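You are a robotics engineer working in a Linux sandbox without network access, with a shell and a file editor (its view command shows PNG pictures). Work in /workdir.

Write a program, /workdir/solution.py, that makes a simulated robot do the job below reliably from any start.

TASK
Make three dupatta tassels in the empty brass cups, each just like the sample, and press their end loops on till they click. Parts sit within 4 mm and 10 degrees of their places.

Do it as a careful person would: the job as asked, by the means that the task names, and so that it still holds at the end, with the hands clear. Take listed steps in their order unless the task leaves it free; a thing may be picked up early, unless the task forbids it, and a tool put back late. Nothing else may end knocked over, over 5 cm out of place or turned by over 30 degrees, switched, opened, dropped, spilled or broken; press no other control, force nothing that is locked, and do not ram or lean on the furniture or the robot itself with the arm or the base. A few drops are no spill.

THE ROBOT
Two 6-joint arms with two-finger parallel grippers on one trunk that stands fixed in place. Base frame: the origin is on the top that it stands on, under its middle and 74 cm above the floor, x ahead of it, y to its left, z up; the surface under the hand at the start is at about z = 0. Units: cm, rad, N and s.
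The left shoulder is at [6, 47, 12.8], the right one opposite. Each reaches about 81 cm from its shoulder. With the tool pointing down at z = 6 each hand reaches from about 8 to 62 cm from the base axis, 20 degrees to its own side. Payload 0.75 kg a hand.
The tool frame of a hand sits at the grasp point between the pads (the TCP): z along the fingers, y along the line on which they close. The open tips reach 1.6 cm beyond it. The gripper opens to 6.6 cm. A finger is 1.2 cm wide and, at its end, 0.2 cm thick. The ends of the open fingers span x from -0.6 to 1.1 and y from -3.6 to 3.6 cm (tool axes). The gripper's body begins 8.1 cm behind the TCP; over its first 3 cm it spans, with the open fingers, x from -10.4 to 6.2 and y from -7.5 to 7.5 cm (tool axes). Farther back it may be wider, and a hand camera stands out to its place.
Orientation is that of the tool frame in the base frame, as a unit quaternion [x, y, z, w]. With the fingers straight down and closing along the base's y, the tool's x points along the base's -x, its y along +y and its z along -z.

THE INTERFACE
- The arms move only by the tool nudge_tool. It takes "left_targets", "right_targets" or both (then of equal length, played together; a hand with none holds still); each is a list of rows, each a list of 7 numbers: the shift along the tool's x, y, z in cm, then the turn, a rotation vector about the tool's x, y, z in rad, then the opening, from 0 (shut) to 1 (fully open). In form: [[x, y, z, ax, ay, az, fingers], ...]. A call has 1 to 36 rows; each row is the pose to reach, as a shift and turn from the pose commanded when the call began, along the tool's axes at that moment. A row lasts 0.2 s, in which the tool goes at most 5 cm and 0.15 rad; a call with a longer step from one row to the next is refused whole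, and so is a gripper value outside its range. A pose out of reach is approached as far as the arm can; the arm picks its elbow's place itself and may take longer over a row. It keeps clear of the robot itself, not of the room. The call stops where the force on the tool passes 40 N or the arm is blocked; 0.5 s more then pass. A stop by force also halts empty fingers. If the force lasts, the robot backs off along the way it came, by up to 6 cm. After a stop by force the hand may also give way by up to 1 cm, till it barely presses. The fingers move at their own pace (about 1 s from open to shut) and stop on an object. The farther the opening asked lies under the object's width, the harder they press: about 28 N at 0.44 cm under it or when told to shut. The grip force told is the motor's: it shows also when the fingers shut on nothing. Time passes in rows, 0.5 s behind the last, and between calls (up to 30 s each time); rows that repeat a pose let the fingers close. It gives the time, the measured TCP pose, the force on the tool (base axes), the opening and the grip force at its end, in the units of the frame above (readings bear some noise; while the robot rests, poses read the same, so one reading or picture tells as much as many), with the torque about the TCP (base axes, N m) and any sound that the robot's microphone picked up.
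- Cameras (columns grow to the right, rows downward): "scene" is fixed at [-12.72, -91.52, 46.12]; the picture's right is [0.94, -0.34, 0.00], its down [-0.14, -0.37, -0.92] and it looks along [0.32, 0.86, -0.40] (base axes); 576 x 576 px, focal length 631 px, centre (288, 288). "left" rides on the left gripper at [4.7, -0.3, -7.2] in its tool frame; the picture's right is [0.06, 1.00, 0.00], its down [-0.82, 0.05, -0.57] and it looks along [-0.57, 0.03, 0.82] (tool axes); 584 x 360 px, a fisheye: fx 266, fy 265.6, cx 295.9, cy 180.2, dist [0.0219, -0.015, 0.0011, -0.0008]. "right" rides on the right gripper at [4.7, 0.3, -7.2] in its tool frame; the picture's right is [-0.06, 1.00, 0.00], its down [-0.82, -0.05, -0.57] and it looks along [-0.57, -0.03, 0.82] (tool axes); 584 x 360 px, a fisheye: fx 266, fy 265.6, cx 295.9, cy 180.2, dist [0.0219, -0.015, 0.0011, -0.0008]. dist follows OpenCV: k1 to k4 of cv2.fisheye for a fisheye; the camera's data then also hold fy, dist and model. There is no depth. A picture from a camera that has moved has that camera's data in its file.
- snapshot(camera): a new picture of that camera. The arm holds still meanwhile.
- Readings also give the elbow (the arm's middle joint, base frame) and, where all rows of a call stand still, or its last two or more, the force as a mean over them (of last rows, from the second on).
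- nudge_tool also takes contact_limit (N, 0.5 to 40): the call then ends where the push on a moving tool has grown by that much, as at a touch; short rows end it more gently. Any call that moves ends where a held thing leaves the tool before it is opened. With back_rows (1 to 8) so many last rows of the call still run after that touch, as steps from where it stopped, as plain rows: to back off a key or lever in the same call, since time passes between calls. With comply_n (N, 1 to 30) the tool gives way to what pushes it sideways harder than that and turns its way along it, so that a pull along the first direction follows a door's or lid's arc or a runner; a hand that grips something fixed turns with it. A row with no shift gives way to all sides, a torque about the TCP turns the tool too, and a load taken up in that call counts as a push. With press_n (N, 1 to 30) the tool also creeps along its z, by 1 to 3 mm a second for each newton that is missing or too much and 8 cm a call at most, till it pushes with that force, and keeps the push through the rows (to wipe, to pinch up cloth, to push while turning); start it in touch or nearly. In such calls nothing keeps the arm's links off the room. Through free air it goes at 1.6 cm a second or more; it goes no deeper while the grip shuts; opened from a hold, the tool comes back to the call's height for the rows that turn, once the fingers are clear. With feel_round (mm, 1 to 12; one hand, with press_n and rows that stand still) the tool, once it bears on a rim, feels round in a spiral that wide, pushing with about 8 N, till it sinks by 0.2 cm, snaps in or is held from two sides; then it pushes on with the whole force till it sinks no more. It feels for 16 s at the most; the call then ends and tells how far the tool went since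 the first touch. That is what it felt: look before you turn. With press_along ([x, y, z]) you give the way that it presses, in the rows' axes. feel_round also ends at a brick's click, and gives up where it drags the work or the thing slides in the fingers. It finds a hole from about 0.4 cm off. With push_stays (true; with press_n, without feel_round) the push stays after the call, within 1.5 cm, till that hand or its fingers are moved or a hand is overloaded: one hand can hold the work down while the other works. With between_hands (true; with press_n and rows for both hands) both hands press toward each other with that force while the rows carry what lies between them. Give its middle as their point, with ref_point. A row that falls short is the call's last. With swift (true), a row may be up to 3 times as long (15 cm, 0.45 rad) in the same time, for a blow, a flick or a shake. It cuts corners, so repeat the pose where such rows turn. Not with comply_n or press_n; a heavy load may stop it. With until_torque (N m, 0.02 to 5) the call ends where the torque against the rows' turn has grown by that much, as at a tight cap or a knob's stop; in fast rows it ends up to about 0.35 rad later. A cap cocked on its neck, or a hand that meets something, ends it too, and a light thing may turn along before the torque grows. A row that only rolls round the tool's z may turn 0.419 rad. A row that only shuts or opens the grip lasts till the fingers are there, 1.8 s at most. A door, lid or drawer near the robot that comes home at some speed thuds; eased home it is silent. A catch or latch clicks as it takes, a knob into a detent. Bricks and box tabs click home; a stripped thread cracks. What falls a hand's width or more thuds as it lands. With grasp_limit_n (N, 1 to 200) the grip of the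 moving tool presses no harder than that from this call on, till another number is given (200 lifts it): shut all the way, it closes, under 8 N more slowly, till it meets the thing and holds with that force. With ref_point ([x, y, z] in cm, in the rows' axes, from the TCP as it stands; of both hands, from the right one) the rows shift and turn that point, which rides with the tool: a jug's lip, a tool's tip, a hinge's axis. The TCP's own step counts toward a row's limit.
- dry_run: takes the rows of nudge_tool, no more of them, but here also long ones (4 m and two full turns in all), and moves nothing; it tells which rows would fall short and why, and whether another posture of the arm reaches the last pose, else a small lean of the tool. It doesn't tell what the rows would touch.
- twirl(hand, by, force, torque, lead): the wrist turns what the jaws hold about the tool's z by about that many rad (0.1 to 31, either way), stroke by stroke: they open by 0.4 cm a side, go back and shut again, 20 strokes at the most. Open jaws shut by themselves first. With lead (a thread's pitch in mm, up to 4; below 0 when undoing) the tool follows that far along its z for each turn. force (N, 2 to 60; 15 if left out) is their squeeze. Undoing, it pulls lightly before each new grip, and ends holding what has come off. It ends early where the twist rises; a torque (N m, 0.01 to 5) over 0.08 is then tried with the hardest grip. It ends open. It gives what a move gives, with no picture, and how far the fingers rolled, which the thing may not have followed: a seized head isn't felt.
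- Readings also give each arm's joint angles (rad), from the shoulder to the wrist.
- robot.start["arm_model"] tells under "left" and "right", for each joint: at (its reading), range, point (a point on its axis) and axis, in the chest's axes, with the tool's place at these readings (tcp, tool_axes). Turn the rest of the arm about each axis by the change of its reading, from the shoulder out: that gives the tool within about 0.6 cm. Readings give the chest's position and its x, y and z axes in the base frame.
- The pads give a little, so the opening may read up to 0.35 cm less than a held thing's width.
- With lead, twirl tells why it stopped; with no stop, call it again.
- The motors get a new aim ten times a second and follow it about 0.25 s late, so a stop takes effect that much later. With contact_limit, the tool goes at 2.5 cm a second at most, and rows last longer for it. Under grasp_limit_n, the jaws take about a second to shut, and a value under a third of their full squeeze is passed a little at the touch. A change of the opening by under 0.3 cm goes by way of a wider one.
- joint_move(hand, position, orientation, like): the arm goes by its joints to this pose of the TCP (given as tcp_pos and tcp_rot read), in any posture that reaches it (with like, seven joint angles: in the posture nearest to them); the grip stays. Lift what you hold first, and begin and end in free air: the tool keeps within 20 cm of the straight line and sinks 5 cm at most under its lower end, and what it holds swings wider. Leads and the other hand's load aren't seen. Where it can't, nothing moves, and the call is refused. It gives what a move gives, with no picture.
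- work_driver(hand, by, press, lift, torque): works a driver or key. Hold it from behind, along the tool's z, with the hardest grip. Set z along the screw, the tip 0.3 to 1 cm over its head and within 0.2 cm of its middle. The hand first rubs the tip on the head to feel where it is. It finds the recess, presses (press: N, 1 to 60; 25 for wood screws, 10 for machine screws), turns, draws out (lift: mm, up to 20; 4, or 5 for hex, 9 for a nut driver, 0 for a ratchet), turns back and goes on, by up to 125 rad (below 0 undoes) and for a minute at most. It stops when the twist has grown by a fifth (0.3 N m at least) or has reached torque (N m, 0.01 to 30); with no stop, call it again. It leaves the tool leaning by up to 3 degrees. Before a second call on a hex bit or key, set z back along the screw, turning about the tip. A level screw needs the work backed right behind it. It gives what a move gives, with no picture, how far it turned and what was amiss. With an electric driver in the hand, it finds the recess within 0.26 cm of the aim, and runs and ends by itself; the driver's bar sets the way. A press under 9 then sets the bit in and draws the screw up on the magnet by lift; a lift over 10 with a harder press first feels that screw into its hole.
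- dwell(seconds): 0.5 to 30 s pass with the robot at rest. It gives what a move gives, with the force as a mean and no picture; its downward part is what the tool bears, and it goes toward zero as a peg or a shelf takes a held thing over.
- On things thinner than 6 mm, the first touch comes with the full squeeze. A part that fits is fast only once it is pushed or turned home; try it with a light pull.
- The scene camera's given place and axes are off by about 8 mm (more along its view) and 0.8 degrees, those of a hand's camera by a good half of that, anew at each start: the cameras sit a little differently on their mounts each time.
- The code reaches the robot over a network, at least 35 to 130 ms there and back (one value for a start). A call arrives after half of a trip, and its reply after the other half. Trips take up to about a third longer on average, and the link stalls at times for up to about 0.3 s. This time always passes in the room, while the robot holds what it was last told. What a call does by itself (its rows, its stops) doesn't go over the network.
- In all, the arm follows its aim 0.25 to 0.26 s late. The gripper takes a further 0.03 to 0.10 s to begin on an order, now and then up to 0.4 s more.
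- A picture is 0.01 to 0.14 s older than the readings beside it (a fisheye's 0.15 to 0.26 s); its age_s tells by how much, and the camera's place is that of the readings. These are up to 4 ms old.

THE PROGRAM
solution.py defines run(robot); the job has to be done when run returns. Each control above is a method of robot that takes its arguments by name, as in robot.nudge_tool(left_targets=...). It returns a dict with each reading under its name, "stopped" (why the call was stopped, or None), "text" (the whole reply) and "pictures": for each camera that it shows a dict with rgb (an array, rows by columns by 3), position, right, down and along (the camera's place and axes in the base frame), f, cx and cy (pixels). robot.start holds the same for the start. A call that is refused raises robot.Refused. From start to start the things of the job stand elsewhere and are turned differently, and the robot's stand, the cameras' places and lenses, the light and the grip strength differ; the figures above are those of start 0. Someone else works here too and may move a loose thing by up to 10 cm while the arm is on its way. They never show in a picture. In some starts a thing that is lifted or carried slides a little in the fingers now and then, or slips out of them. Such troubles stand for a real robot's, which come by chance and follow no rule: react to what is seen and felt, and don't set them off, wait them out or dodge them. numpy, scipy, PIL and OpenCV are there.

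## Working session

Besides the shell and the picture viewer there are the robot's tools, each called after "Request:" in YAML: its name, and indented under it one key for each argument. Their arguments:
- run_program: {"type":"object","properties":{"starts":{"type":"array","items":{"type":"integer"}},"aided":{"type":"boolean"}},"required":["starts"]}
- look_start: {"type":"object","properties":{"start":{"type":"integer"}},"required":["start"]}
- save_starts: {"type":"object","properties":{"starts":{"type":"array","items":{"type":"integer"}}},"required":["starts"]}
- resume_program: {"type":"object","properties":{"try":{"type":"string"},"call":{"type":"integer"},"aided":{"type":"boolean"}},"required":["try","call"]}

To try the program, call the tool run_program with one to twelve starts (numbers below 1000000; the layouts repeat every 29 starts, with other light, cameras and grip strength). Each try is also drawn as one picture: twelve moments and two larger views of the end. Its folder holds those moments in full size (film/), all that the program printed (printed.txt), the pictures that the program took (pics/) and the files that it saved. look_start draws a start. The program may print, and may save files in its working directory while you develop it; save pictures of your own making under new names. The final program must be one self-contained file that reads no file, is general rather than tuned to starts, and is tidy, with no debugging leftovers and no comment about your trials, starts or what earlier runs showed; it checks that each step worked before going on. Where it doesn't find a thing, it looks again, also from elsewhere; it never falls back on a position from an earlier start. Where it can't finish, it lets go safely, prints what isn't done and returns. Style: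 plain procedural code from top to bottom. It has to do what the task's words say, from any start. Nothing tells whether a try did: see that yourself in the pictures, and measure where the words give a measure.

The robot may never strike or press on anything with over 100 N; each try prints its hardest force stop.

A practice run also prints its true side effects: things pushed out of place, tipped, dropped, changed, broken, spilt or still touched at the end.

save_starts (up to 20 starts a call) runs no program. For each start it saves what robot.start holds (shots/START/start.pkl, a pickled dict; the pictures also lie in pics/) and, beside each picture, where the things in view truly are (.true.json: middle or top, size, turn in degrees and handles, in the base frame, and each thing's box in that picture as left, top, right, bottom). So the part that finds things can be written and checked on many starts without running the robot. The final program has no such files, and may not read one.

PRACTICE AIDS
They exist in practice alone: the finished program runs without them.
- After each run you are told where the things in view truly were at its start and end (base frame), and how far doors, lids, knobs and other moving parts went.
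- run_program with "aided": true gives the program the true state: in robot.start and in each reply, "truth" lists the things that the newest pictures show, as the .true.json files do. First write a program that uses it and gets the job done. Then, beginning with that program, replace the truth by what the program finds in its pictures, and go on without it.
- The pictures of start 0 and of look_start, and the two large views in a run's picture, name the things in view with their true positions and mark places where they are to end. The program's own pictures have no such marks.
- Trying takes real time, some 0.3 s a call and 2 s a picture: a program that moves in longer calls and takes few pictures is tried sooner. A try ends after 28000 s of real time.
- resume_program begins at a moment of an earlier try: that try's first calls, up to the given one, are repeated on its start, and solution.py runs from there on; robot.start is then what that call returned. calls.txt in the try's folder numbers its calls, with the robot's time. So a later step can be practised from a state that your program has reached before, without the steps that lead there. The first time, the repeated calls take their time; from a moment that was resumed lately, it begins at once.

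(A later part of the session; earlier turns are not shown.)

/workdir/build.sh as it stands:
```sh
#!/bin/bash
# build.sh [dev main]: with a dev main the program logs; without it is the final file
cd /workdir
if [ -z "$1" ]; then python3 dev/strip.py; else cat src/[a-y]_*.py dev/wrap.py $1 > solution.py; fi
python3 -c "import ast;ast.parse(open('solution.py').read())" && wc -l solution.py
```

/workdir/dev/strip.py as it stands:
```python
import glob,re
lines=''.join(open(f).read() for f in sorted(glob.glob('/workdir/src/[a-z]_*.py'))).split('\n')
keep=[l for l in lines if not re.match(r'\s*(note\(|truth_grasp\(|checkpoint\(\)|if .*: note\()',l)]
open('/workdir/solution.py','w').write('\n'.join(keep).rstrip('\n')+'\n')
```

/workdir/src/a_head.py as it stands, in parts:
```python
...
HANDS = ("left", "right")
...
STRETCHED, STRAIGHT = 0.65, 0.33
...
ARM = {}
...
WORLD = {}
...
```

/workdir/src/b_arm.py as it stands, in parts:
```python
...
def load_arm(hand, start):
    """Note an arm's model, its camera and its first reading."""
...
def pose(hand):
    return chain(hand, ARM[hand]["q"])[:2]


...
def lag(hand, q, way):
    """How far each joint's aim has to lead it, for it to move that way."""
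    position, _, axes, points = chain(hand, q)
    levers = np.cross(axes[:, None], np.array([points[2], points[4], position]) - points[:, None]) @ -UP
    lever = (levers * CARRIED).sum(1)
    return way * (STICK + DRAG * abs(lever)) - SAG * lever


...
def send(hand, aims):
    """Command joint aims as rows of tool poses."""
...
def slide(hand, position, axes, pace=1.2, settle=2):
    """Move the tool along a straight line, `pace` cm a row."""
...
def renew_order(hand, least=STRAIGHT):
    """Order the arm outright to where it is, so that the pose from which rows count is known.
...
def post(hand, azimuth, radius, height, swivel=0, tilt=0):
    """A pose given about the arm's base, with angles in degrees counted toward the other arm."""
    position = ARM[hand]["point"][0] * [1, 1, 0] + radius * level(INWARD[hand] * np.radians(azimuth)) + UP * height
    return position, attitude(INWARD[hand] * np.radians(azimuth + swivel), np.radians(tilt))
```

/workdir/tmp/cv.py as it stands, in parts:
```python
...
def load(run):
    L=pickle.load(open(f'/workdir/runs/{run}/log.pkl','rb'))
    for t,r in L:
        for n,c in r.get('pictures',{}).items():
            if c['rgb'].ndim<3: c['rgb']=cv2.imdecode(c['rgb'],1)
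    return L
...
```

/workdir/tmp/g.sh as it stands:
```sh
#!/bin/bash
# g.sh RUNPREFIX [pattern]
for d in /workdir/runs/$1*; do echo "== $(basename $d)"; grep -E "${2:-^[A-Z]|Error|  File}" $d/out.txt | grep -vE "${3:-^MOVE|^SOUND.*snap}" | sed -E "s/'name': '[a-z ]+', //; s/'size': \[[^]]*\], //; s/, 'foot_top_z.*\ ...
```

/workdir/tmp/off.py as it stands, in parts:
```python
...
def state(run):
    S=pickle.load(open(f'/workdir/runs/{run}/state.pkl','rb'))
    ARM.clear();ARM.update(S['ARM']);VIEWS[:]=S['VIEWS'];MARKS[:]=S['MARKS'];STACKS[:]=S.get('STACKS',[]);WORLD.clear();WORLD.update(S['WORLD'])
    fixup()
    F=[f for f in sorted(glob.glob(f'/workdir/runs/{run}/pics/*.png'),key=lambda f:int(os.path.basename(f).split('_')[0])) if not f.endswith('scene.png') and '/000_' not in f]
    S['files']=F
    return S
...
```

Request:
save_starts:
  starts: [2030,2057,2059,2086,2088,2115,2117,2144,2146,2173,2175,2202,2204,2231,2233,2260,2262,2289,2291,2318]

```text
shots/2030: start.pkl, pics/000_scene.true.json, pics/000_right.true.json, pics/000_left.true.json
shots/2057: start.pkl, pics/000_scene.true.json, pics/000_right.true.json, pics/000_left.true.json
shots/2059: start.pkl, pics/000_scene.true.json, pics/000_right.true.json, pics/000_left.true.json
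shots/2086: start.pkl, pics/000_scene.true.json, pics/000_right.true.json, pics/000_left.true.json
shots/2088: start.pkl, pics/000_scene.true.json, pics/000_right.true.json, pics/000_left.true.json
shots/2115: start.pkl, pics/000_scene.true.json, pics/000_right.true.json, pics/000_left.true.json
shots/2117: start.pkl, pics/000_scene.true.json, pics/000_right.true.json, pics/000_left.true.json
shots/2144: start.pkl, pics/000_scene.true.json, pics/000_right.true.json, pics/000_left.true.json
shots/2146: start.pkl, pics/000_scene.true.json, pics/000_right.true.json, pics/000_left.true.json
shots/2173: start.pkl, pics/000_scene.true.json, pics/000_right.true.json, pics/000_left.true.json
shots/2175: start.pkl, pics/000_scene.true.json, pics/000_right.true.json, pics/000_left.true.json
shots/2202: start.pkl, pics/000_scene.true.json, pics/000_right.true.json, pics/000_left.true.json
shots/2204: start.pkl, pics/000_scene.true.json, pics/000_right.true.json, pics/000_left.true.json
shots/2231: start.pkl, pics/000_scene.true.json, pics/000_right.true.json, pics/000_left.true.json
shots/2233: start.pkl, pics/000_scene.true.json, pics/000_right.true.json, pics/000_left.true.json
shots/2260: start.pkl, pics/000_scene.true.json, pics/000_right.true.json, pics/000_left.true.json
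shots/2262: start.pkl, pics/000_scene.true.json, pics/000_right.true.json, pics/000_left.true.json
shots/2289: start.pkl, pics/000_scene.true.json, pics/000_right.true.json, pics/000_left.true.json
shots/2291: start.pkl, pics/000_scene.true.json, pics/000_right.true.json, pics/000_left.true.json
shots/2318: start.pkl, pics/000_scene.true.json, pics/000_right.true.json, pics/000_left.true.json
```

```bash
cd /workdir && python3 - <<'E'
import pickle,glob,numpy as np
np.set_printoptions(precision=2,suppress=True,linewidth=200)
fs=sorted(glob.glob('shots/2???/start.pkl'),key=lambda f:int(f.split('/')[1])%29)
for f in fs:
    s=pickle.load(open(f,'rb'));n=int(f.split('/')[1])
    print(n,n%29,*[str(np.array(s[h+'_tcp_pos']))+' e=%.2f'%s[h+'_joint angles'][3] for h in('left','right')],'apart',np.linalg.norm(np.subtract(s['left_tcp_pos'],s['right_tcp_pos'])).round(1))
E
```

```text
2030 0 [28.97  1.41 22.46] e=0.61 [ 35.2  -35.34  27.66] e=1.56 apart 37.6
2117 0 [28.96  1.95 22.46] e=0.68 [ 39.27 -42.56  27.63] e=1.48 apart 46.0
2233 0 [39.56 46.98 20.43] e=1.73 [ 28.93 -33.58  33.57] e=1.47 apart 82.3
2291 0 [28.98  2.2  25.97] e=0.29 [ 26.82 -32.09  34.99] e=1.43 apart 35.5
2088 0 [29.01 -0.3  22.37] e=0.25 [ 35.19 -30.24  26.1 ] e=1.54 apart 30.8
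2059 0 [29.04  0.6  22.41] e=0.49 [ 36.87 -31.73  24.69] e=1.56 apart 33.3
2262 0 [39.56 46.97 20.44] e=1.73 [ 30.2  -28.95  33.02] e=1.38 apart 77.5
2204 0 [28.97  1.5  22.43] e=0.62 [ 29.7  -29.47  31.48] e=1.47 apart 32.3
2146 0 [39.59 46.95 20.44] e=1.73 [ 28.59 -30.56  35.52] e=1.33 apart 79.7
2175 0 [35.29  3.5  22.44] e=0.32 [ 27.99 -31.09  33.56] e=1.45 apart 37.1
2057 27 [31.17 27.96 32.15] e=1.36 [ 39.6  -46.95  20.44] e=1.73 apart 76.3
2231 27 [28.36 30.77 35.72] e=1.33 [ 39.58 -46.95  20.46] e=1.73 apart 80.0
2173 27 [33.34 32.31 22.74] e=1.75 [ 39.6  -46.95  20.45] e=1.73 apart 79.5
2318 27 [37.28 36.05 22.73] e=1.67 [28.91 -2.77 26.35] e=0.39 apart 39.9
2202 27 [28.38 30.74 34.55] e=1.39 [35.13 -4.67 22.43] e=0.56 apart 38.0
2289 27 [36.22 37.58 29.98] e=1.46 [35.01 -5.5  22.47] e=0.67 apart 43.7
2144 27 [28.76 30.39 34.24] e=1.39 [29.   -1.26 22.45] e=0.59 apart 33.8
2260 27 [32.86 25.87 29.31] e=1.39 [28.98 -1.57 22.42] e=0.63 apart 28.6
2115 27 [41.52 40.73 25.97] e=1.45 [35.28 -3.37 22.41] e=0.26 apart 44.7
2086 27 [33.4  25.2  25.81] e=1.50 [28.99 -1.05 22.43] e=0.57 apart 26.8
```

Request:
run_program:
  starts: [230,1015,2088,2291,2115,2175]
  aided: true

```text
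start 230: the program ran to its end; ended at 9 s after 6 calls; force stops 0; side effects: none; picture: runs/031_start230/film.png
truly, at the start (base frame, cm): silk tassel middle [33.9, 43.2, 7.2], turned -91.0 degrees; bell cap middle [13.2, -13.1, 0.8], turned -170.0 degrees; large bead middle [35.0, -37.4, 1.2], turned -5.0 degrees; pearl bead middle [36.6, -24.4, 1.2], turned 11.0 degrees; silk tassel middle [33.8, 37.4, 7.2], turned -91.0 degrees; bell cap middle [28.3, -8.5, 1.2], turned -89.0 degrees; large bead middle [26.3, 24.9, 1.2], turned 18.0 degrees; pearl bead middle [28.1, 3.4, 0.8], turned 122.0 degrees; silk tassel middle [33.6, 31.6, 7.2], turned -91.0 degrees; bell cap middle [26.5, 16.5, 0.8], turned -43.0 degrees; large bead middle [14.9, -33.2, 1.2], turned -76.0 degrees; pearl bead middle [12.6, -1.7, 0.8], turned 120.0 degrees; end loop middle [51.5, 4.3, 1.3], turned -29.0 degrees; end loop middle [42.9, -20.1, 1.7], turned 171.0 degrees; end loop middle [32.2, 15.5, 1.3], turned -104.0 degrees; spare bead middle [34.9, -10.0, 1.6], turned -87.0 degrees
truly, at the end (base frame, cm): silk tassel middle [33.9, 43.2, 7.2], turned -91.0 degrees; bell cap middle [13.2, -13.1, 0.8], turned -170.0 degrees; large bead middle [35.0, -37.4, 1.2], turned -5.0 degrees; pearl bead middle [36.6, -24.4, 1.2], turned 11.0 degrees; silk tassel middle [33.8, 37.4, 7.2], turned -91.0 degrees; bell cap middle [28.3, -8.5, 1.2], turned -89.0 degrees; large bead middle [26.3, 24.9, 1.2], turned 18.0 degrees; pearl bead middle [28.1, 3.4, 0.8], turned 122.0 degrees; silk tassel middle [33.6, 31.6, 7.2], turned -91.0 degrees; bell cap middle [26.5, 16.5, 0.8], turned -43.0 degrees; large bead middle [14.9, -33.2, 1.2], turned -76.0 degrees; pearl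 bead middle [12.6, -1.7, 0.8], turned 120.0 degrees; end loop middle [51.5, 4.3, 1.3], turned -29.0 degrees; end loop middle [42.9, -20.1, 1.7], turned 171.0 degrees; end loop middle [32.2, 15.5, 1.3], turned -104.0 degrees; tassel stand middle [33.8, 37.4, 1.2], turned -91.0 degrees

start 1015: the program ran to its end; ended at 8 s after 2 calls; force stops 0; side effects: none; picture: runs/031_start1015/film.png
truly, at the start (base frame, cm): silk tassel middle [12.7, 33.3, 7.2], turned -92.0 degrees; bell cap middle [37.8, -34.5, 0.8], turned 45.0 degrees; large bead middle [5.5, -12.2, 1.2], turned -20.0 degrees; pearl bead middle [24.2, -47.6, 0.8], turned 19.0 degrees; silk tassel middle [12.5, 27.5, 7.2], turned -92.0 degrees; bell cap middle [26.3, -31.9, 1.2], turned 71.0 degrees; large bead middle [38.4, -13.4, 1.2], turned 138.0 degrees; pearl bead middle [29.2, -39.7, 1.2], turned -141.0 degrees; silk tassel middle [12.3, 21.7, 7.2], turned -92.0 degrees; bell cap middle [16.3, -1.9, 0.8], turned -82.0 degrees; large bead middle [35.0, -1.9, 1.2], turned -129.0 degrees; pearl bead middle [11.3, -12.0, 0.8], turned 1.0 degrees; end loop middle [30.2, -33.0, 1.7], turned -71.0 degrees; end loop middle [33.8, -40.5, 1.7], turned -132.0 degrees; end loop middle [1.5, -16.7, 1.3], turned 129.0 degrees; spare bead middle [27.9, -21.6, 1.2], turned -90.0 degrees
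truly, at the end (base frame, cm): silk tassel middle [12.7, 33.3, 7.2], turned -92.0 degrees; bell cap middle [37.8, -34.5, 0.8], turned 45.0 degrees; large bead middle [5.5, -12.2, 1.2], turned -20.0 degrees; pearl bead middle [24.2, -47.6, 0.8], turned 19.0 degrees; silk tassel middle [12.5, 27.5, 7.2], turned -92.0 degrees; bell cap middle [26.3, -31.9, 1.2], turned 71.0 degrees; large bead middle [38.4, -13.4, 1.2], turned 138.0 degrees; pearl bead middle [29.2, -39.7, 1.2], turned -141.0 degrees; silk tassel middle [12.3, 21.7, 7.2], turned -92.0 degrees; bell cap middle [16.3, -1.9, 0.8], turned -82.0 degrees; large bead middle [35.0, -1.9, 1.2], turned -129.0 degrees; pearl bead middle [11.3, -12.0, 0.8], turned 1.0 degrees; end loop middle [30.2, -33.0, 1.7], turned -71.0 degrees; end loop middle [33.8, -40.5, 1.7], turned -132.0 degrees; end loop middle [1.5, -16.7, 1.3], turned 129.0 degrees; spare bead middle [27.9, -21.6, 1.2], turned -90.0 degrees

start 2088: the program ran to its end; ended at 9 s after 6 calls; force stops 0; side effects: none; picture: runs/031_start2088/film.png
truly, at the start (base frame, cm): silk tassel middle [12.7, 33.3, 7.2], turned -92.0 degrees; bell cap middle [37.8, -34.5, 0.8], turned 45.0 degrees; large bead middle [5.5, -12.2, 1.2], turned -20.0 degrees; pearl bead middle [24.2, -47.6, 0.8], turned 19.0 degrees; silk tassel middle [12.5, 27.5, 7.2], turned -92.0 degrees; bell cap middle [26.3, -31.9, 1.2], turned 71.0 degrees; large bead middle [38.4, -13.4, 1.2], turned 138.0 degrees; pearl bead middle [29.2, -39.7, 1.2], turned -141.0 degrees; silk tassel middle [12.3, 21.7, 7.2], turned -92.0 degrees; bell cap middle [16.3, -1.9, 0.8], turned -82.0 degrees; large bead middle [35.0, -1.9, 1.2], turned -129.0 degrees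; pearl bead middle [11.3, -12.0, 0.8], turned 1.0 degrees; end loop middle [30.2, -33.0, 1.7], turned -71.0 degrees; end loop middle [33.8, -40.5, 1.7], turned -132.0 degrees; end loop middle [1.5, -16.7, 1.3], turned 129.0 degrees; ball of yarn middle [48.1, -36.9, 4.7], turned -97.0 degrees
truly, at the end (base frame, cm): silk tassel middle [12.7, 33.3, 7.2], turned -92.0 degrees; bell cap middle [37.8, -34.5, 0.8], turned 45.0 degrees; large bead middle [5.5, -12.2, 1.2], turned -20.0 degrees; pearl bead middle [24.2, -47.6, 0.8], turned 19.0 degrees; silk tassel middle [12.5, 27.5, 7.2], turned -92.0 degrees; bell cap middle [26.3, -31.9, 1.2], turned 71.0 degrees; large bead middle [38.4, -13.4, 1.2], turned 138.0 degrees; pearl bead middle [29.2, -39.7, 1.2], turned -141.0 degrees; silk tassel middle [12.3, 21.7, 7.2], turned -92.0 degrees; bell cap middle [16.3, -1.9, 0.8], turned -82.0 degrees; large bead middle [35.0, -1.9, 1.2], turned -129.0 degrees; pearl bead middle [11.3, -12.0, 0.8], turned 1.0 degrees; end loop middle [30.2, -33.0, 1.7], turned -71.0 degrees; end loop middle [33.8, -40.5, 1.7], turned -132.0 degrees; end loop middle [1.5, -16.7, 1.3], turned 129.0 degrees; ball of yarn middle [53.1, -44.5, 10.5], turned -73.0 degrees

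start 2291: the program ran to its end; ended at 9 s after 6 calls; force stops 0; side effects: none; picture: runs/031_start2291/film.png
truly, at the start (base frame, cm): silk tassel middle [12.7, 33.3, 7.2], turned -92.0 degrees; bell cap middle [37.8, -34.5, 0.8], turned 45.0 degrees; large bead middle [5.5, -12.2, 1.2], turned -20.0 degrees; pearl bead middle [24.3, -47.6, 0.8], turned 19.0 degrees; silk tassel middle [12.5, 27.5, 7.2], turned -92.0 degrees; bell cap middle [26.3, -31.9, 1.2], turned 71.0 degrees; large bead middle [38.4, -13.4, 1.2], turned 138.0 degrees; pearl bead middle [29.2, -39.7, 1.2], turned -141.0 degrees; silk tassel middle [12.3, 21.7, 7.2], turned -92.0 degrees; bell cap middle [16.3, -1.9, 0.8], turned -82.0 degrees; large bead middle [35.0, -1.9, 1.2], turned -129.0 degrees; pearl bead middle [11.3, -12.0, 0.8], turned 1.0 degrees; end loop middle [30.2, -33.0, 1.7], turned -71.0 degrees; end loop middle [33.8, -40.5, 1.7], turned -132.0 degrees; end loop middle [1.5, -16.7, 1.3], turned 129.0 degrees; spare bead middle [27.9, -21.6, 1.2], turned -90.0 degrees
truly, at the end (base frame, cm): silk tassel middle [12.7, 33.3, 7.2], turned -92.0 degrees; bell cap middle [37.8, -34.5, 0.8], turned 45.0 degrees; large bead middle [5.5, -12.2, 1.2], turned -20.0 degrees; pearl bead middle [24.3, -47.6, 0.8], turned 19.0 degrees; silk tassel middle [12.5, 27.5, 7.2], turned -92.0 degrees; bell cap middle [26.3, -31.9, 1.2], turned 71.0 degrees; large bead middle [38.4, -13.4, 1.2], turned 138.0 degrees; pearl bead middle [29.2, -39.7, 1.2], turned -141.0 degrees; silk tassel middle [12.3, 21.7, 7.2], turned -92.0 degrees; bell cap middle [16.3, -1.9, 0.8], turned -82.0 degrees; large bead middle [35.0, -1.9, 1.2], turned -129.0 degrees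; pearl bead middle [11.3, -12.0, 0.8], turned 1.0 degrees; end loop middle [30.2, -33.0, 1.7], turned -71.0 degrees; end loop middle [33.8, -40.5, 1.7], turned -132.0 degrees; end loop middle [1.5, -16.7, 1.3], turned 129.0 degrees; ball of yarn middle [53.1, -44.4, 10.5], turned -73.0 degrees

start 2115: the program ran to its end; ended at 9 s after 6 calls; force stops 0; side effects: none; picture: runs/031_start2115/film.png
truly, at the start (base frame, cm): silk tassel middle [33.9, 43.2, 7.2], turned -91.0 degrees; bell cap middle [13.2, -13.1, 0.8], turned -170.0 degrees; large bead middle [35.0, -37.4, 1.2], turned -5.0 degrees; pearl bead middle [36.6, -24.4, 1.2], turned 11.0 degrees; silk tassel middle [33.7, 37.4, 7.2], turned -91.0 degrees; bell cap middle [28.3, -8.5, 1.2], turned -89.0 degrees; large bead middle [26.3, 24.9, 1.2], turned 18.0 degrees; pearl bead middle [28.1, 3.4, 0.8], turned 122.0 degrees; silk tassel middle [33.6, 31.6, 7.2], turned -91.0 degrees; bell cap middle [26.5, 16.5, 0.8], turned -43.0 degrees; large bead middle [14.9, -33.2, 1.2], turned -76.0 degrees; pearl bead middle [12.6, -1.7, 0.8], turned 120.0 degrees; end loop middle [51.5, 4.4, 1.3], turned -29.0 degrees; end loop middle [42.9, -20.0, 1.7], turned 171.0 degrees; end loop middle [32.2, 15.5, 1.3], turned -104.0 degrees; spare bead middle [34.9, -10.0, 1.6], turned -87.0 degrees
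truly, at the end (base frame, cm): silk tassel middle [33.9, 43.2, 7.2], turned -91.0 degrees; bell cap middle [13.2, -13.1, 0.8], turned -170.0 degrees; large bead middle [35.0, -37.4, 1.2], turned -5.0 degrees; pearl bead middle [36.6, -24.4, 1.2], turned 11.0 degrees; silk tassel middle [33.7, 37.4, 7.2], turned -91.0 degrees; bell cap middle [28.3, -8.5, 1.2], turned -89.0 degrees; large bead middle [26.3, 24.9, 1.2], turned 18.0 degrees; pearl bead middle [28.1, 3.4, 0.8], turned 122.0 degrees; silk tassel middle [33.6, 31.6, 7.2], turned -91.0 degrees; bell cap middle [26.5, 16.5, 0.8], turned -43.0 degrees; large bead middle [14.9, -33.2, 1.2], turned -76.0 degrees; pearl bead middle [12.6, -1.7, 0.8], turned 120.0 degrees; end loop middle [51.5, 4.4, 1.3], turned -29.0 degrees; end loop middle [42.9, -20.0, 1.7], turned 171.0 degrees; end loop middle [32.2, 15.5, 1.3], turned -104.0 degrees; tassel stand middle [33.7, 37.4, 1.2], turned -91.0 degrees

start 2175: the program ran to its end; ended at 9 s after 6 calls; force stops 0; side effects: none; picture: runs/031_start2175/film.png
truly, at the start (base frame, cm): silk tassel middle [12.7, 33.3, 7.2], turned -92.0 degrees; bell cap middle [37.8, -34.5, 0.8], turned 45.0 degrees; large bead middle [5.5, -12.2, 1.2], turned -20.0 degrees; pearl bead middle [24.2, -47.6, 0.8], turned 19.0 degrees; silk tassel middle [12.5, 27.5, 7.2], turned -92.0 degrees; bell cap middle [26.3, -31.9, 1.2], turned 71.0 degrees; large bead middle [38.4, -13.4, 1.2], turned 138.0 degrees; pearl bead middle [29.2, -39.7, 1.2], turned -141.0 degrees; silk tassel middle [12.3, 21.7, 7.2], turned -92.0 degrees; bell cap middle [16.3, -1.9, 0.8], turned -82.0 degrees; large bead middle [35.0, -1.9, 1.2], turned -129.0 degrees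; pearl bead middle [11.3, -12.0, 0.8], turned 1.0 degrees; end loop middle [30.2, -33.0, 1.7], turned -71.0 degrees; end loop middle [33.8, -40.5, 1.7], turned -132.0 degrees; end loop middle [1.5, -16.7, 1.3], turned 129.0 degrees; bead tray middle [25.5, -30.0, 0.6], turned -90.0 degrees
truly, at the end (base frame, cm): silk tassel middle [12.7, 33.3, 7.2], turned -92.0 degrees; bell cap middle [37.8, -34.5, 0.8], turned 45.0 degrees; large bead middle [5.5, -12.2, 1.2], turned -20.0 degrees; pearl bead middle [24.2, -47.6, 0.8], turned 19.0 degrees; silk tassel middle [12.5, 27.5, 7.2], turned -92.0 degrees; bell cap middle [26.3, -31.9, 1.2], turned 71.0 degrees; large bead middle [38.4, -13.4, 1.2], turned 138.0 degrees; pearl bead middle [29.2, -39.7, 1.2], turned -141.0 degrees; silk tassel middle [12.3, 21.7, 7.2], turned -92.0 degrees; bell cap middle [16.3, -1.9, 0.8], turned -82.0 degrees; large bead middle [35.0, -1.9, 1.2], turned -129.0 degrees; pearl bead middle [11.3, -12.0, 0.8], turned 1.0 degrees; end loop middle [30.2, -33.0, 1.7], turned -71.0 degrees; end loop middle [33.8, -40.5, 1.7], turned -132.0 degrees; end loop middle [1.5, -16.7, 1.3], turned 129.0 degrees; ball of yarn middle [53.1, -44.5, 10.5], turned -73.0 degrees
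```

```bash
cd /workdir && P=$(ls runs | tail -1 | cut -c1-3); W=170 tmp/g.sh $P '^Q|STOP|Error|Trouble|goes'
```

```text
== 031_start1015
Q0 left [ 1.12 0.86 0.2 -0. 2.09 1.12] [29. -0.3 22.53]
Q1 left [ 1.12 0.89 0.03 -0. 2.21 1.12] [28.37 1.04 25.36] [ 1.12 0.05 1.39 -0. 1.69 1.12]
STOPPED 2 stopped in row 25 (left hand): the arm was blocked
 raise Trouble(f"the {hand} hand was stopped: {reply['stopped']}")
<run_path>.Trouble: the left hand was stopped: stopped in row 25 (left hand): the arm was blocked
== 031_start2088
Q0 left [ 1.12 0.84 0.25 -0. 2.07 1.12] [29.01 -0.3 22.37]
Q1 left [ 1.12 0.09 1.39 -0. 1.69 1.12] [22.62 12.88 24.92] [ 1.12 0.05 1.39 -0. 1.69 1.12]
Q2 left [ 0.26 -0.31 1.72 0. 1.74 -0. ] [31.16 40.26 27.99]
Q0 right [ 0.52 -0.06 1.54 0. 1.68 0.52] [ 35.19 -30.24 26.09]
Q1 right [ 0.52 -0.06 1.54 0. 1.68 0.52] [ 35.21 -30.23 26.07] [ 0.52 -0.08 1.53 0. 1.68 0.52]
Q2 right [ 0.26 -0.32 1.72 -0. 1.74 -0. ] [ 31.04 -40.3 28.22]
== 031_start2115
Q0 left [ 0.17 0.02 1.45 -0. 1.69 0.17] [41.53 40.73 25.97]
Q1 left [ 0.17 0.02 1.45 -0. 1.69 0.17] [41.54 40.72 25.97] [ 0.17 0. 1.44 -0. 1.69 0.17]
Q2 left [ 0.26 -0.31 1.72 -0. 1.73 0. ] [31.18 40.23 27.94]
Q0 right [0.98 0.83 0.26 0. 2.07 0.98] [35.28 -3.37 22.42]
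Q1 right [0.98 0.09 1.39 0. 1.69 0.97] [ 27.2 -15.57 24.93] [0.98 0.05 1.39 0. 1.69 0.98]
Q2 right [ 0.26 -0.31 1.72 -0. 1.74 0. ] [ 31.11 -40.24 28.01]
== 031_start2175
Q0 left [ 0.98 0.8 0.32 -0. 2.04 0.98] [35.29 3.5 22.43]
Q1 left [ 0.98 0.08 1.4 -0. 1.69 0.98] [27.09 15.67 24.99] [ 0.98 0.05 1.4 -0. 1.69 0.98]
Q2 left [ 0.26 -0.32 1.72 0. 1.73 0. ] [31.11 40.3 28.2 ]
Q0 right [ 0.63 -0.22 1.45 0. 1.93 0.62] [ 27.99 -31.09 33.56]
Q1 right [ 0.63 -0.22 1.45 0. 1.93 0.62] [ 27.99 -31.08 33.56] [ 0.63 -0.24 1.44 0. 1.93 0.62]
Q2 right [ 0.27 -0.32 1.73 -0. 1.73 0.01] [ 30.9 -40.11 28.03]
== 031_start2291
Q0 left [ 1.1 0.75 0.29 -0. 2.12 1.1 ] [28.97 2.21 25.97]
Q1 left [ 1.1 0.03 1.34 -0. 1.8 1.09] [22.29 15.27 28.6 ] [ 1.1 -0. 1.34 -0. 1.8 1.1 ]
Q2 left [ 0.26 -0.31 1.73 -0. 1.73 -0. ] [31.17 40.37 27.76]
Q0 right [ 0.62 -0.26 1.43 0. 1.98 0.62] [ 26.82 -32.09 35. ]
Q1 right [ 0.62 -0.26 1.43 0. 1.98 0.62] [ 26.81 -32.09 35. ] [ 0.62 -0.27 1.42 0. 1.98 0.62]
Q2 right [ 0.26 -0.31 1.72 -0. 1.74 -0. ] [ 31.1 -40.39 27.95]
== 031_start230
Q0 left [ 0.45 -0.07 1.65 0. 1.57 0.45] [36.36 32.23 22.71]
Q1 left [ 0.45 -0.07 1.65 0. 1.57 0.45] [36.37 32.24 22.72] [ 0.45 -0.08 1.65 0. 1.57 0.45]
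Q2 left [ 0.26 -0.31 1.73 0. 1.73 0. ] [31.09 40.26 27.92]
Q0 right [0.98 0.9 0.18 0. 2.1 0.98] [35.42 -3.07 21.07]
Q1 right [0.98 0.11 1.41 0. 1.67 0.97] [ 27.25 -15.28 23.53] [0.98 0.07 1.41 0. 1.67 0.98]
Q2 right [ 0.26 -0.32 1.73 0. 1.73 -0. ] [ 31.03 -40.32 27.84]
```

```bash
cd /workdir && python3 - <<'E'
import pickle,numpy as np
np.set_printoptions(precision=2,suppress=True,linewidth=220)
for r,i in(('031_start1015',0),('031_start230',3),('031_start2088',0),('029_start230',3),('029_start230',8),('029_start230',13)):
    S=pickle.load(open(f'runs/{r}/state.pkl','rb'));name,k,rep,aims=S['CALLS'][i]
    print(r,name,{a:np.round(b,2) if a!='hand' else b for a,b in k.items()},rep['time_s'],[l for l in rep['text'].split('\n') if not l.startswith(('left_','right_','chest'))])
E
```

```text
031_start1015 joint_move {'hand': 'left', 'position': array([22.39, 13.3 , 26.33]), 'orientation': array([ 0.  ,  1.  , -0.01,  0.  ]), 'like': array([ 1.12,  0.07,  0.  ,  1.4 , -0.  ,  1.69,  1.12])} 2.2 ['time_s: 2.2']
031_start230 joint_move {'hand': 'right', 'position': array([ 27.02, -15.62,  24.89]), 'orientation': array([-0.  ,  1.  , -0.01, -0.  ]), 'like': array([0.98, 0.09, 0.  , 1.42, 0.  , 1.67, 0.98])} 5.6 ['time_s: 5.6']
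031_start2088 joint_move {'hand': 'left', 'position': array([22.39, 13.29, 26.18]), 'orientation': array([ 0.,  1., -0.,  0.]), 'like': array([ 1.12,  0.07,  0.  ,  1.4 , -0.  ,  1.69,  1.12])} 2.1 ['time_s: 2.1']
029_start230 joint_move {'hand': 'right', 'position': array([34.22, -4.86, 22.49]), 'orientation': array([-0.,  1., -0., -0.]), 'like': array([0.98, 0.63, 0.  , 0.68, 0.  , 1.86, 0.98])} 4.8 ['time_s: 4.8']
029_start230 joint_move {'hand': 'right', 'position': array([ 42.55, -16.  ,  29.67]), 'orientation': array([-0.08,  1.  ,  0.03,  0.04]), 'like': array([0.7 , 0.48, 0.  , 0.69, 0.  , 1.9 , 0.55])} 14.3 ['time_s: 14.3', 'stops so far: 1']
029_start230 joint_move {'hand': 'right', 'position': array([ 43.9 , -18.48,  31.15]), 'orientation': array([-0.09,  0.99,  0.04,  0.05]), 'like': array([0.64, 0.45, 0.  , 0.68, 0.  , 1.9 , 0.47])} 23.3 ['time_s: 23.3', 'stops so far: 2']
```

```bash
cd /workdir && cat > dev/m13.py <<'E'
def bend_elbow(hand):
    arm = ARM[hand]
    flexed = np.r_[arm["q"][:4], arm["range"][4, 1], arm["q"][5]]
    bent = flexed + (STRETCHED - flexed[2]) * np.array([0, -0.55, 1, 0, 0, 0])
    send(hand, [q + lag(hand, q, np.zeros(6)) for q in (flexed, bent, bent, bent)])
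def main(robot):
    WORLD['robot']=robot
    for h in HANDS: load_arm(h,robot.start)
    hand=min(HANDS,key=lambda h:ARM[h]['q'][2]);arm=ARM[hand];q0=arm['q'].copy();rng=np.random.default_rng(1)
    def show(t): print(t,arm['q'],pose(hand)[0],'aim',arm['aim'],WORLD.get('time'))
    for k in range(14):
        print('--',k)
        if k:
            q=q0+[rng.uniform(-.3,0),rng.uniform(-.12,-.02),0,0,0,0];q[4]+=q0[1]-q[1];q[4]=min(q[4],2.16);q[2]=0.195
            send(hand,[q]*2);renew_order(hand,-1);show('straight')
        if k%2:
            renew_order(hand,STRETCHED);show('tried')
            if arm['q'][2]>.3:
                send(hand,[q]*2);q[2]=.08;q[1]+=.06;send(hand,[q]*3);show('again')
        try:
            renew_order(hand,-1);show('renewed')
            bend_elbow(hand);show('BENT')
            renew_order(hand,-1)
            slide(hand,*post(hand,55,38,28),pace=3.0);show('SLID')
        except Trouble as e: print('TROUBLE',e);show('now')
E
./build.sh dev/m13.py
```

```text
2399 solution.py
```

Request:
run_program:
  starts: [1015,230]
  aided: true

```text
start 1015: the program ran to its end; ended at 343 s after 106 calls; force stops 0; side effects: none; picture: runs/032_start1015/film.png
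truly, at the start (base frame, cm): silk tassel middle [12.7, 33.3, 7.2], turned -92.0 degrees; bell cap middle [37.8, -34.5, 0.8], turned 45.0 degrees; large bead middle [5.5, -12.2, 1.2], turned -20.0 degrees; pearl bead middle [24.2, -47.6, 0.8], turned 19.0 degrees; silk tassel middle [12.5, 27.5, 7.2], turned -92.0 degrees; bell cap middle [26.3, -31.9, 1.2], turned 71.0 degrees; large bead middle [38.4, -13.4, 1.2], turned 138.0 degrees; pearl bead middle [29.2, -39.7, 1.2], turned -141.0 degrees; silk tassel middle [12.3, 21.7, 7.2], turned -92.0 degrees; bell cap middle [16.3, -1.9, 0.8], turned -82.0 degrees; large bead middle [35.0, -1.9, 1.2], turned -129.0 degrees; pearl bead middle [11.3, -12.0, 0.8], turned 1.0 degrees; end loop middle [30.2, -33.0, 1.7], turned -71.0 degrees; end loop middle [33.8, -40.5, 1.7], turned -132.0 degrees; end loop middle [1.5, -16.7, 1.3], turned 129.0 degrees; spare bead middle [27.9, -21.6, 1.2], turned -90.0 degrees
truly, at the end (base frame, cm): silk tassel middle [12.7, 33.3, 7.2], turned -92.0 degrees; bell cap middle [37.8, -34.5, 0.8], turned 45.0 degrees; large bead middle [5.5, -12.2, 1.2], turned -20.0 degrees; pearl bead middle [24.2, -47.6, 0.8], turned 19.0 degrees; silk tassel middle [12.5, 27.5, 7.2], turned -92.0 degrees; bell cap middle [26.3, -31.9, 1.2], turned 71.0 degrees; large bead middle [38.4, -13.4, 1.2], turned 138.0 degrees; pearl bead middle [29.2, -39.7, 1.2], turned -141.0 degrees; silk tassel middle [12.3, 21.7, 7.2], turned -92.0 degrees; bell cap middle [16.3, -1.9, 0.8], turned -82.0 degrees; large bead middle [35.0, -1.9, 1.2], turned -129.0 degrees; pearl bead middle [11.3, -12.0, 0.8], turned 1.0 degrees; end loop middle [30.2, -33.0, 1.7], turned -71.0 degrees; end loop middle [33.8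, -40.5, 1.7], turned -132.0 degrees; end loop middle [1.5, -16.7, 1.3], turned 129.0 degrees; spare bead middle [27.9, -21.6, 1.2], turned -90.0 degrees

start 230: the program ran to its end; ended at 329 s after 106 calls; force stops 0; side effects: none; picture: runs/032_start230/film.png
truly, at the start (base frame, cm): silk tassel middle [33.9, 43.2, 7.2], turned -91.0 degrees; bell cap middle [13.2, -13.1, 0.8], turned -170.0 degrees; large bead middle [35.0, -37.4, 1.2], turned -5.0 degrees; pearl bead middle [36.6, -24.4, 1.2], turned 11.0 degrees; silk tassel middle [33.8, 37.4, 7.2], turned -91.0 degrees; bell cap middle [28.3, -8.5, 1.2], turned -89.0 degrees; large bead middle [26.3, 24.9, 1.2], turned 18.0 degrees; pearl bead middle [28.1, 3.4, 0.8], turned 122.0 degrees; silk tassel middle [33.6, 31.6, 7.2], turned -91.0 degrees; bell cap middle [26.5, 16.5, 0.8], turned -43.0 degrees; large bead middle [14.9, -33.2, 1.2], turned -76.0 degrees; pearl bead middle [12.6, -1.7, 0.8], turned 120.0 degrees; end loop middle [51.5, 4.3, 1.3], turned -29.0 degrees; end loop middle [42.9, -20.1, 1.7], turned 171.0 degrees; end loop middle [32.2, 15.5, 1.3], turned -104.0 degrees; spare bead middle [34.9, -10.0, 1.6], turned -87.0 degrees
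truly, at the end (base frame, cm): silk tassel middle [33.9, 43.2, 7.2], turned -91.0 degrees; bell cap middle [13.2, -13.1, 0.8], turned -170.0 degrees; large bead middle [35.0, -37.4, 1.2], turned -5.0 degrees; pearl bead middle [36.6, -24.4, 1.2], turned 11.0 degrees; silk tassel middle [33.8, 37.4, 7.2], turned -91.0 degrees; bell cap middle [28.3, -8.5, 1.2], turned -89.0 degrees; large bead middle [26.3, 24.9, 1.2], turned 18.0 degrees; pearl bead middle [28.1, 3.4, 0.8], turned 122.0 degrees; silk tassel middle [33.6, 31.6, 7.2], turned -91.0 degrees; bell cap middle [26.5, 16.5, 0.8], turned -43.0 degrees; large bead middle [14.9, -33.2, 1.2], turned -76.0 degrees; pearl bead middle [12.6, -1.7, 0.8], turned 120.0 degrees; end loop middle [51.5, 4.3, 1.3], turned -29.0 degrees; end loop middle [42.9, -20.1, 1.7], turned 171.0 degrees; end loop middle [32.2, 15.5, 1.3], turned -104.0 degrees; tassel stand middle [33.8, 37.4, 1.2], turned -91.0 degrees
```

```bash
cd /workdir && P=$(ls runs | tail -1 | cut -c1-3); W=120 tmp/g.sh $P '^--|tried|again|renewed|BENT|SLID|STOP|TROUBLE|Error|goes|now' | sed -E 's/ aim .*//'
```

```text
== 032_start1015
-- 0
renewed [ 1.12 0.87 0.19 -0. 2.1 1.12] [29.02 -0.34 22.49]
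BENT [ 1.12 0.63 0.66 -0. 2.19 1.12] [25.54 6.85 23.19]
SLID [ 0.96 0.09 1.29 -0. 1.76 -0. ] [27.8 15.81 27.86]
-- 1
tried [ 0.97 0.08 1.38 -0. 1.72 1.12] [27.07 16.25 25.57]
again [ 0.97 0.81 0.28 -0. 2.03 1.12] [35.89 3.34 23. ]
renewed [ 0.97 0.81 0.27 -0. 2.04 1.12] [35.86 3.39 23.28]
BENT [ 0.97 0.62 0.65 -0. 2.19 1.12] [31.2 10.2 23.65]
SLID [0.96 0.09 1.29 0. 1.77 0. ] [27.81 15.83 27.9 ]
-- 2
renewed [0.86 0.81 0.26 0. 2.09 1.11] [39.58 7.66 23.77]
BENT [0.86 0.61 0.65 0. 2.19 1.11] [34.9 13.14 24.09]
SLID [ 0.96 0.09 1.29 -0. 1.77 0. ] [27.78 15.83 27.91]
-- 3
tried [0.91 0.03 1.33 0. 1.8 1.11] [27.78 18.68 28.87]
again [0.91 0.75 0.32 0. 2.05 1.12] [37.56 6.1 25. ]
renewed [0.91 0.75 0.3 0. 2.06 1.12] [37.45 6.24 25.67]
BENT [0.91 0.57 0.65 0. 2.19 1.12] [32.89 12.11 25.67]
SLID [ 0.96 0.09 1.29 -0. 1.77 0. ] [27.83 15.85 27.93]
-- 4
renewed [ 1.06 0.77 0.23 -0. 2.15 1.11] [30.46 2.99 26.09]
BENT [ 1.07 0.56 0.65 -0. 2.19 1.11] [27.35 8.59 26.16]
SLID [ 0.96 0.09 1.29 0. 1.77 -0. ] [27.87 15.86 27.88]
-- 5
tried [ 0.98 0. 1.3 -0. 1.83 1.11] [25.59 17.76 30.73]
again [ 0.98 0.71 0.32 -0. 2.04 1.12] [34.43 4.4 26.93]
renewed [ 0.98 0.72 0.33 -0. 2.04 1.12] [34.47 4.32 26.67]
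BENT [ 0.98 0.56 0.65 -0. 2.2 1.12] [30.29 10.59 26.43]
SLID [ 0.96 0.09 1.29 0. 1.77 -0. ] [27.78 15.86 27.92]
-- 6
renewed [1.04 0.77 0.26 0. 2.13 1.11] [31.49 3.4 25.66]
BENT [1.04 0.57 0.65 0. 2.19 1.11] [28.19 9.01 25.79]
SLID [0.96 0.09 1.29 0. 1.77 0. ] [27.79 15.82 27.91]
-- 7
tried [0.92 0.06 1.37 0. 1.75 1.11] [28.31 17.79 26.55]
again [0.92 0.8 0.29 0. 2.03 1.12] [37.98 5.15 23.24]
renewed [0.92 0.8 0.29 0. 2.03 1.12] [37.99 5.17 23.07]
BENT [0.92 0.63 0.65 0. 2.19 1.12] [33.14 11.45 23.38]
SLID [ 0.96 0.09 1.29 -0. 1.77 0. ] [27.81 15.87 27.94]
-- 8
renewed [0.91 0.77 0.24 0. 2.14 1.11] [36.87 7.16 25.89]
BENT [0.91 0.56 0.66 0. 2.19 1.11] [32.92 12.28 25.97]
SLID [0.96 0.09 1.29 0. 1.77 0. ] [27.83 15.86 27.89]
-- 9
tried [0.86 0.03 1.35 0. 1.79 1.11] [29.33 19.9 28.28]
again [ 0.86 0.77 0.24 -0. 2.09 1.12] [39.65 8.01 26.13]
renewed [0.86 0.78 0.22 0. 2.1 1.12] [39.63 7.99 26.13]
BENT [0.86 0.56 0.66 0. 2.19 1.12] [34.56 13.82 26.24]
SLID [ 0.96 0.09 1.29 0. 1.77 -0. ] [27.8 15.83 28.02]
-- 10
renewed [0.88 0.76 0.23 0.01 2.14 1.11] [37.86 8.26 27.12]
BENT [0.88 0.54 0.65 0.01 2.19 1.11] [33.71 13.26 27.07]
SLID [ 0.96 0.09 1.29 -0. 1.76 0. ] [27.78 15.84 27.91]
-- 11
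tried [1.04 0.02 1.32 0. 1.81 1.11] [23.98 16.34 29.38]
again [1.04 0.74 0.35 0. 2.03 1.11] [32.12 2.3 24.66]
renewed [1.04 0.74 0.35 0. 2.03 1.11] [32.07 2.39 24.89]
BENT [ 1.04 0.59 0.66 -0. 2.19 1.11] [28.34 8.81 24.84]
SLID [ 0.96 0.09 1.28 -0. 1.77 0. ] [27.78 15.84 27.98]
-- 12
renewed [ 0.96 0.83 0.24 -0. 2.1 1.11] [35.65 4.45 23.38]
BENT [ 0.96 0.61 0.66 -0. 2.19 1.11] [31.46 10.5 23.78]
SLID [ 0.96 0.09 1.29 -0. 1.76 0. ] [27.84 15.86 27.92]
-- 13
tried [ 1.11 0.06 1.36 -0. 1.77 1.11] [22.4 14.37 27.18]
again [ 1.11 0.8 0.26 -0. 2.06 1.11] [29.4 0.26 24.17]
renewed [ 1.11 0.81 0.22 -0. 2.08 1.11] [29.44 0.32 24.41]
BENT [ 1.11 0.6 0.65 -0. 2.19 1.11] [25.91 7.32 24.71]
SLID [0.96 0.09 1.29 0. 1.77 0. ] [27.75 15.87 27.98]
== 032_start230
-- 0
renewed [0.98 0.89 0.19 0. 2.09 0.98] [35.4 -3.04 20.98]
BENT [0.98 0.65 0.66 0. 2.19 0.98] [30.95 -9.69 21.84]
SLID [0.96 0.09 1.29 0. 1.76 0. ] [ 27.74 -15.88 27.93]
-- 1
tried [0.84 0.1 1.4 0. 1.71 0.97] [ 31.06 -19.2 24.14]
again [0.84 0.84 0.35 0. 1.99 0.98] [41.77 -7.38 19.73]
renewed [0.84 0.84 0.35 0. 1.99 0.98] [41.75 -7.38 19.9 ]
BENT [0.84 0.68 0.66 0. 2.19 0.98] [ 36.25 -13.5 20.61]
SLID [ 0.96 0.09 1.29 -0. 1.77 0.01] [ 27.81 -15.81 27.85]
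-- 2
renewed [0.73 0.85 0.26 0. 2.1 0.98] [ 44.86 -12.43 21.46]
BENT [0.73 0.65 0.66 0. 2.19 0.98] [ 39.53 -17.16 22. ]
SLID [ 0.96 0.09 1.29 -0. 1.77 0. ] [ 27.77 -15.9 27.91]
-- 3
tried [ 0.78 0.06 1.37 -0. 1.78 0.97] [ 31.83 -21.64 26.85]
again [0.78 0.79 0.32 0. 2.05 0.98] [ 43.17 -10.44 23.14]
renewed [0.78 0.79 0.32 0. 2.04 0.98] [ 43.21 -10.41 22.99]
BENT [0.78 0.63 0.65 0. 2.19 0.98] [ 37.85 -15.68 23.23]
SLID [0.96 0.09 1.29 0. 1.76 0. ] [ 27.86 -15.88 27.83]
-- 4
renewed [0.93 0.79 0.3 0.01 2.11 0.97] [36.33 -6.1 23.73]
BENT [0.93 0.61 0.66 0.01 2.19 0.97] [ 32.49 -11.28 23.92]
SLID [ 0.96 0.09 1.29 -0. 1.77 -0. ] [ 27.8 -15.76 27.85]
-- 5
tried [0.85 0.02 1.34 0. 1.8 0.97] [ 29.61 -20.3 29.08]
again [0.85 0.75 0.36 0. 2.02 0.98] [40.38 -8.1 24.13]
renewed [0.85 0.75 0.37 0.01 2.01 0.98] [40.42 -8.01 23.74]
BENT [0.85 0.61 0.66 0. 2.19 0.98] [ 35.49 -13.62 23.88]
SLID [0.96 0.09 1.29 0. 1.76 0. ] [ 27.78 -15.84 27.92]
-- 6
renewed [0.91 0.8 0.28 0. 2.12 0.97] [37.32 -6.72 23.65]
BENT [0.91 0.61 0.66 0. 2.19 0.97] [ 33.29 -11.87 23.9 ]
SLID [0.96 0.09 1.29 0. 1.77 0. ] [ 27.73 -15.78 27.9 ]
-- 7
tried [0.78 0.09 1.39 0. 1.75 0.97] [ 32.2 -21.09 25.08]
again [0.78 0.84 0.24 0. 2.06 0.98] [43.48 -9.88 22.34]
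renewed [0.78 0.85 0.22 0. 2.08 0.98] [43.51 -9.89 22.25]
BENT [0.78 0.64 0.65 0.01 2.19 0.98] [ 37.85 -15.44 22.79]
SLID [ 0.96 0.09 1.29 -0. 1.76 -0. ] [ 27.8 -15.78 27.9 ]
-- 8
renewed [0.77 0.81 0.23 0. 2.15 0.97] [ 42.38 -11.57 24.28]
BENT [0.77 0.59 0.66 0. 2.19 0.97] [ 37.73 -16.1 24.55]
SLID [0.96 0.09 1.29 0. 1.76 0. ] [ 27.85 -15.82 27.85]
-- 9
tried [ 0.72 0.06 1.37 -0. 1.77 0.97] [ 33.2 -23.03 26.64]
again [0.72 0.8 0.27 0. 2.07 0.98] [ 45.14 -12.61 24.17]
renewed [0.72 0.79 0.27 0. 2.07 0.98] [ 45.08 -12.66 24.27]
BENT [0.72 0.6 0.66 0. 2.19 0.98] [ 39.31 -17.7 24.48]
SLID [ 0.96 0.09 1.28 -0. 1.77 0. ] [ 27.81 -15.78 27.91]
-- 10
renewed [0.74 0.81 0.23 0. 2.15 0.97] [ 43.31 -12.66 24.77]
BENT [0.74 0.58 0.67 0. 2.19 0.97] [ 38.48 -17.09 25.01]
SLID [0.96 0.09 1.29 0. 1.77 0. ] [ 27.78 -15.79 27.89]
-- 11
tried [0.91 0.05 1.36 0. 1.79 0.96] [ 28.24 -18.6 27.28]
again [0.91 0.78 0.28 0. 2.06 0.98] [37.94 -6.15 24.52]
renewed [0.91 0.78 0.3 0. 2.06 0.98] [38. -6.07 24.15]
BENT [0.91 0.6 0.66 0. 2.19 0.98] [ 33.37 -12.04 24.26]
SLID [ 0.96 0.09 1.29 0. 1.76 -0. ] [ 27.79 -15.76 27.87]
-- 12
renewed [0.83 0.85 0.28 0. 2.08 0.97] [41.25 -8.47 21.06]
BENT [0.83 0.66 0.66 0. 2.19 0.97] [ 36.36 -13.84 21.65]
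SLID [ 0.96 0.09 1.28 0. 1.77 -0. ] [ 27.93 -15.85 27.94]
-- 13
tried [0.97 0.09 1.39 0. 1.75 0.97] [ 26.89 -16.73 24.95]
again [0.97 0.83 0.27 0. 2.06 0.98] [35.7 -3.77 22.41]
renewed [0.97 0.83 0.28 0. 2.05 0.98] [35.75 -3.71 22.05]
BENT [0.97 0.64 0.66 0. 2.19 0.98] [ 31.37 -10.07 22.49]
SLID [ 0.96 0.09 1.29 0. 1.77 -0. ] [ 27.82 -15.89 27.92]
```

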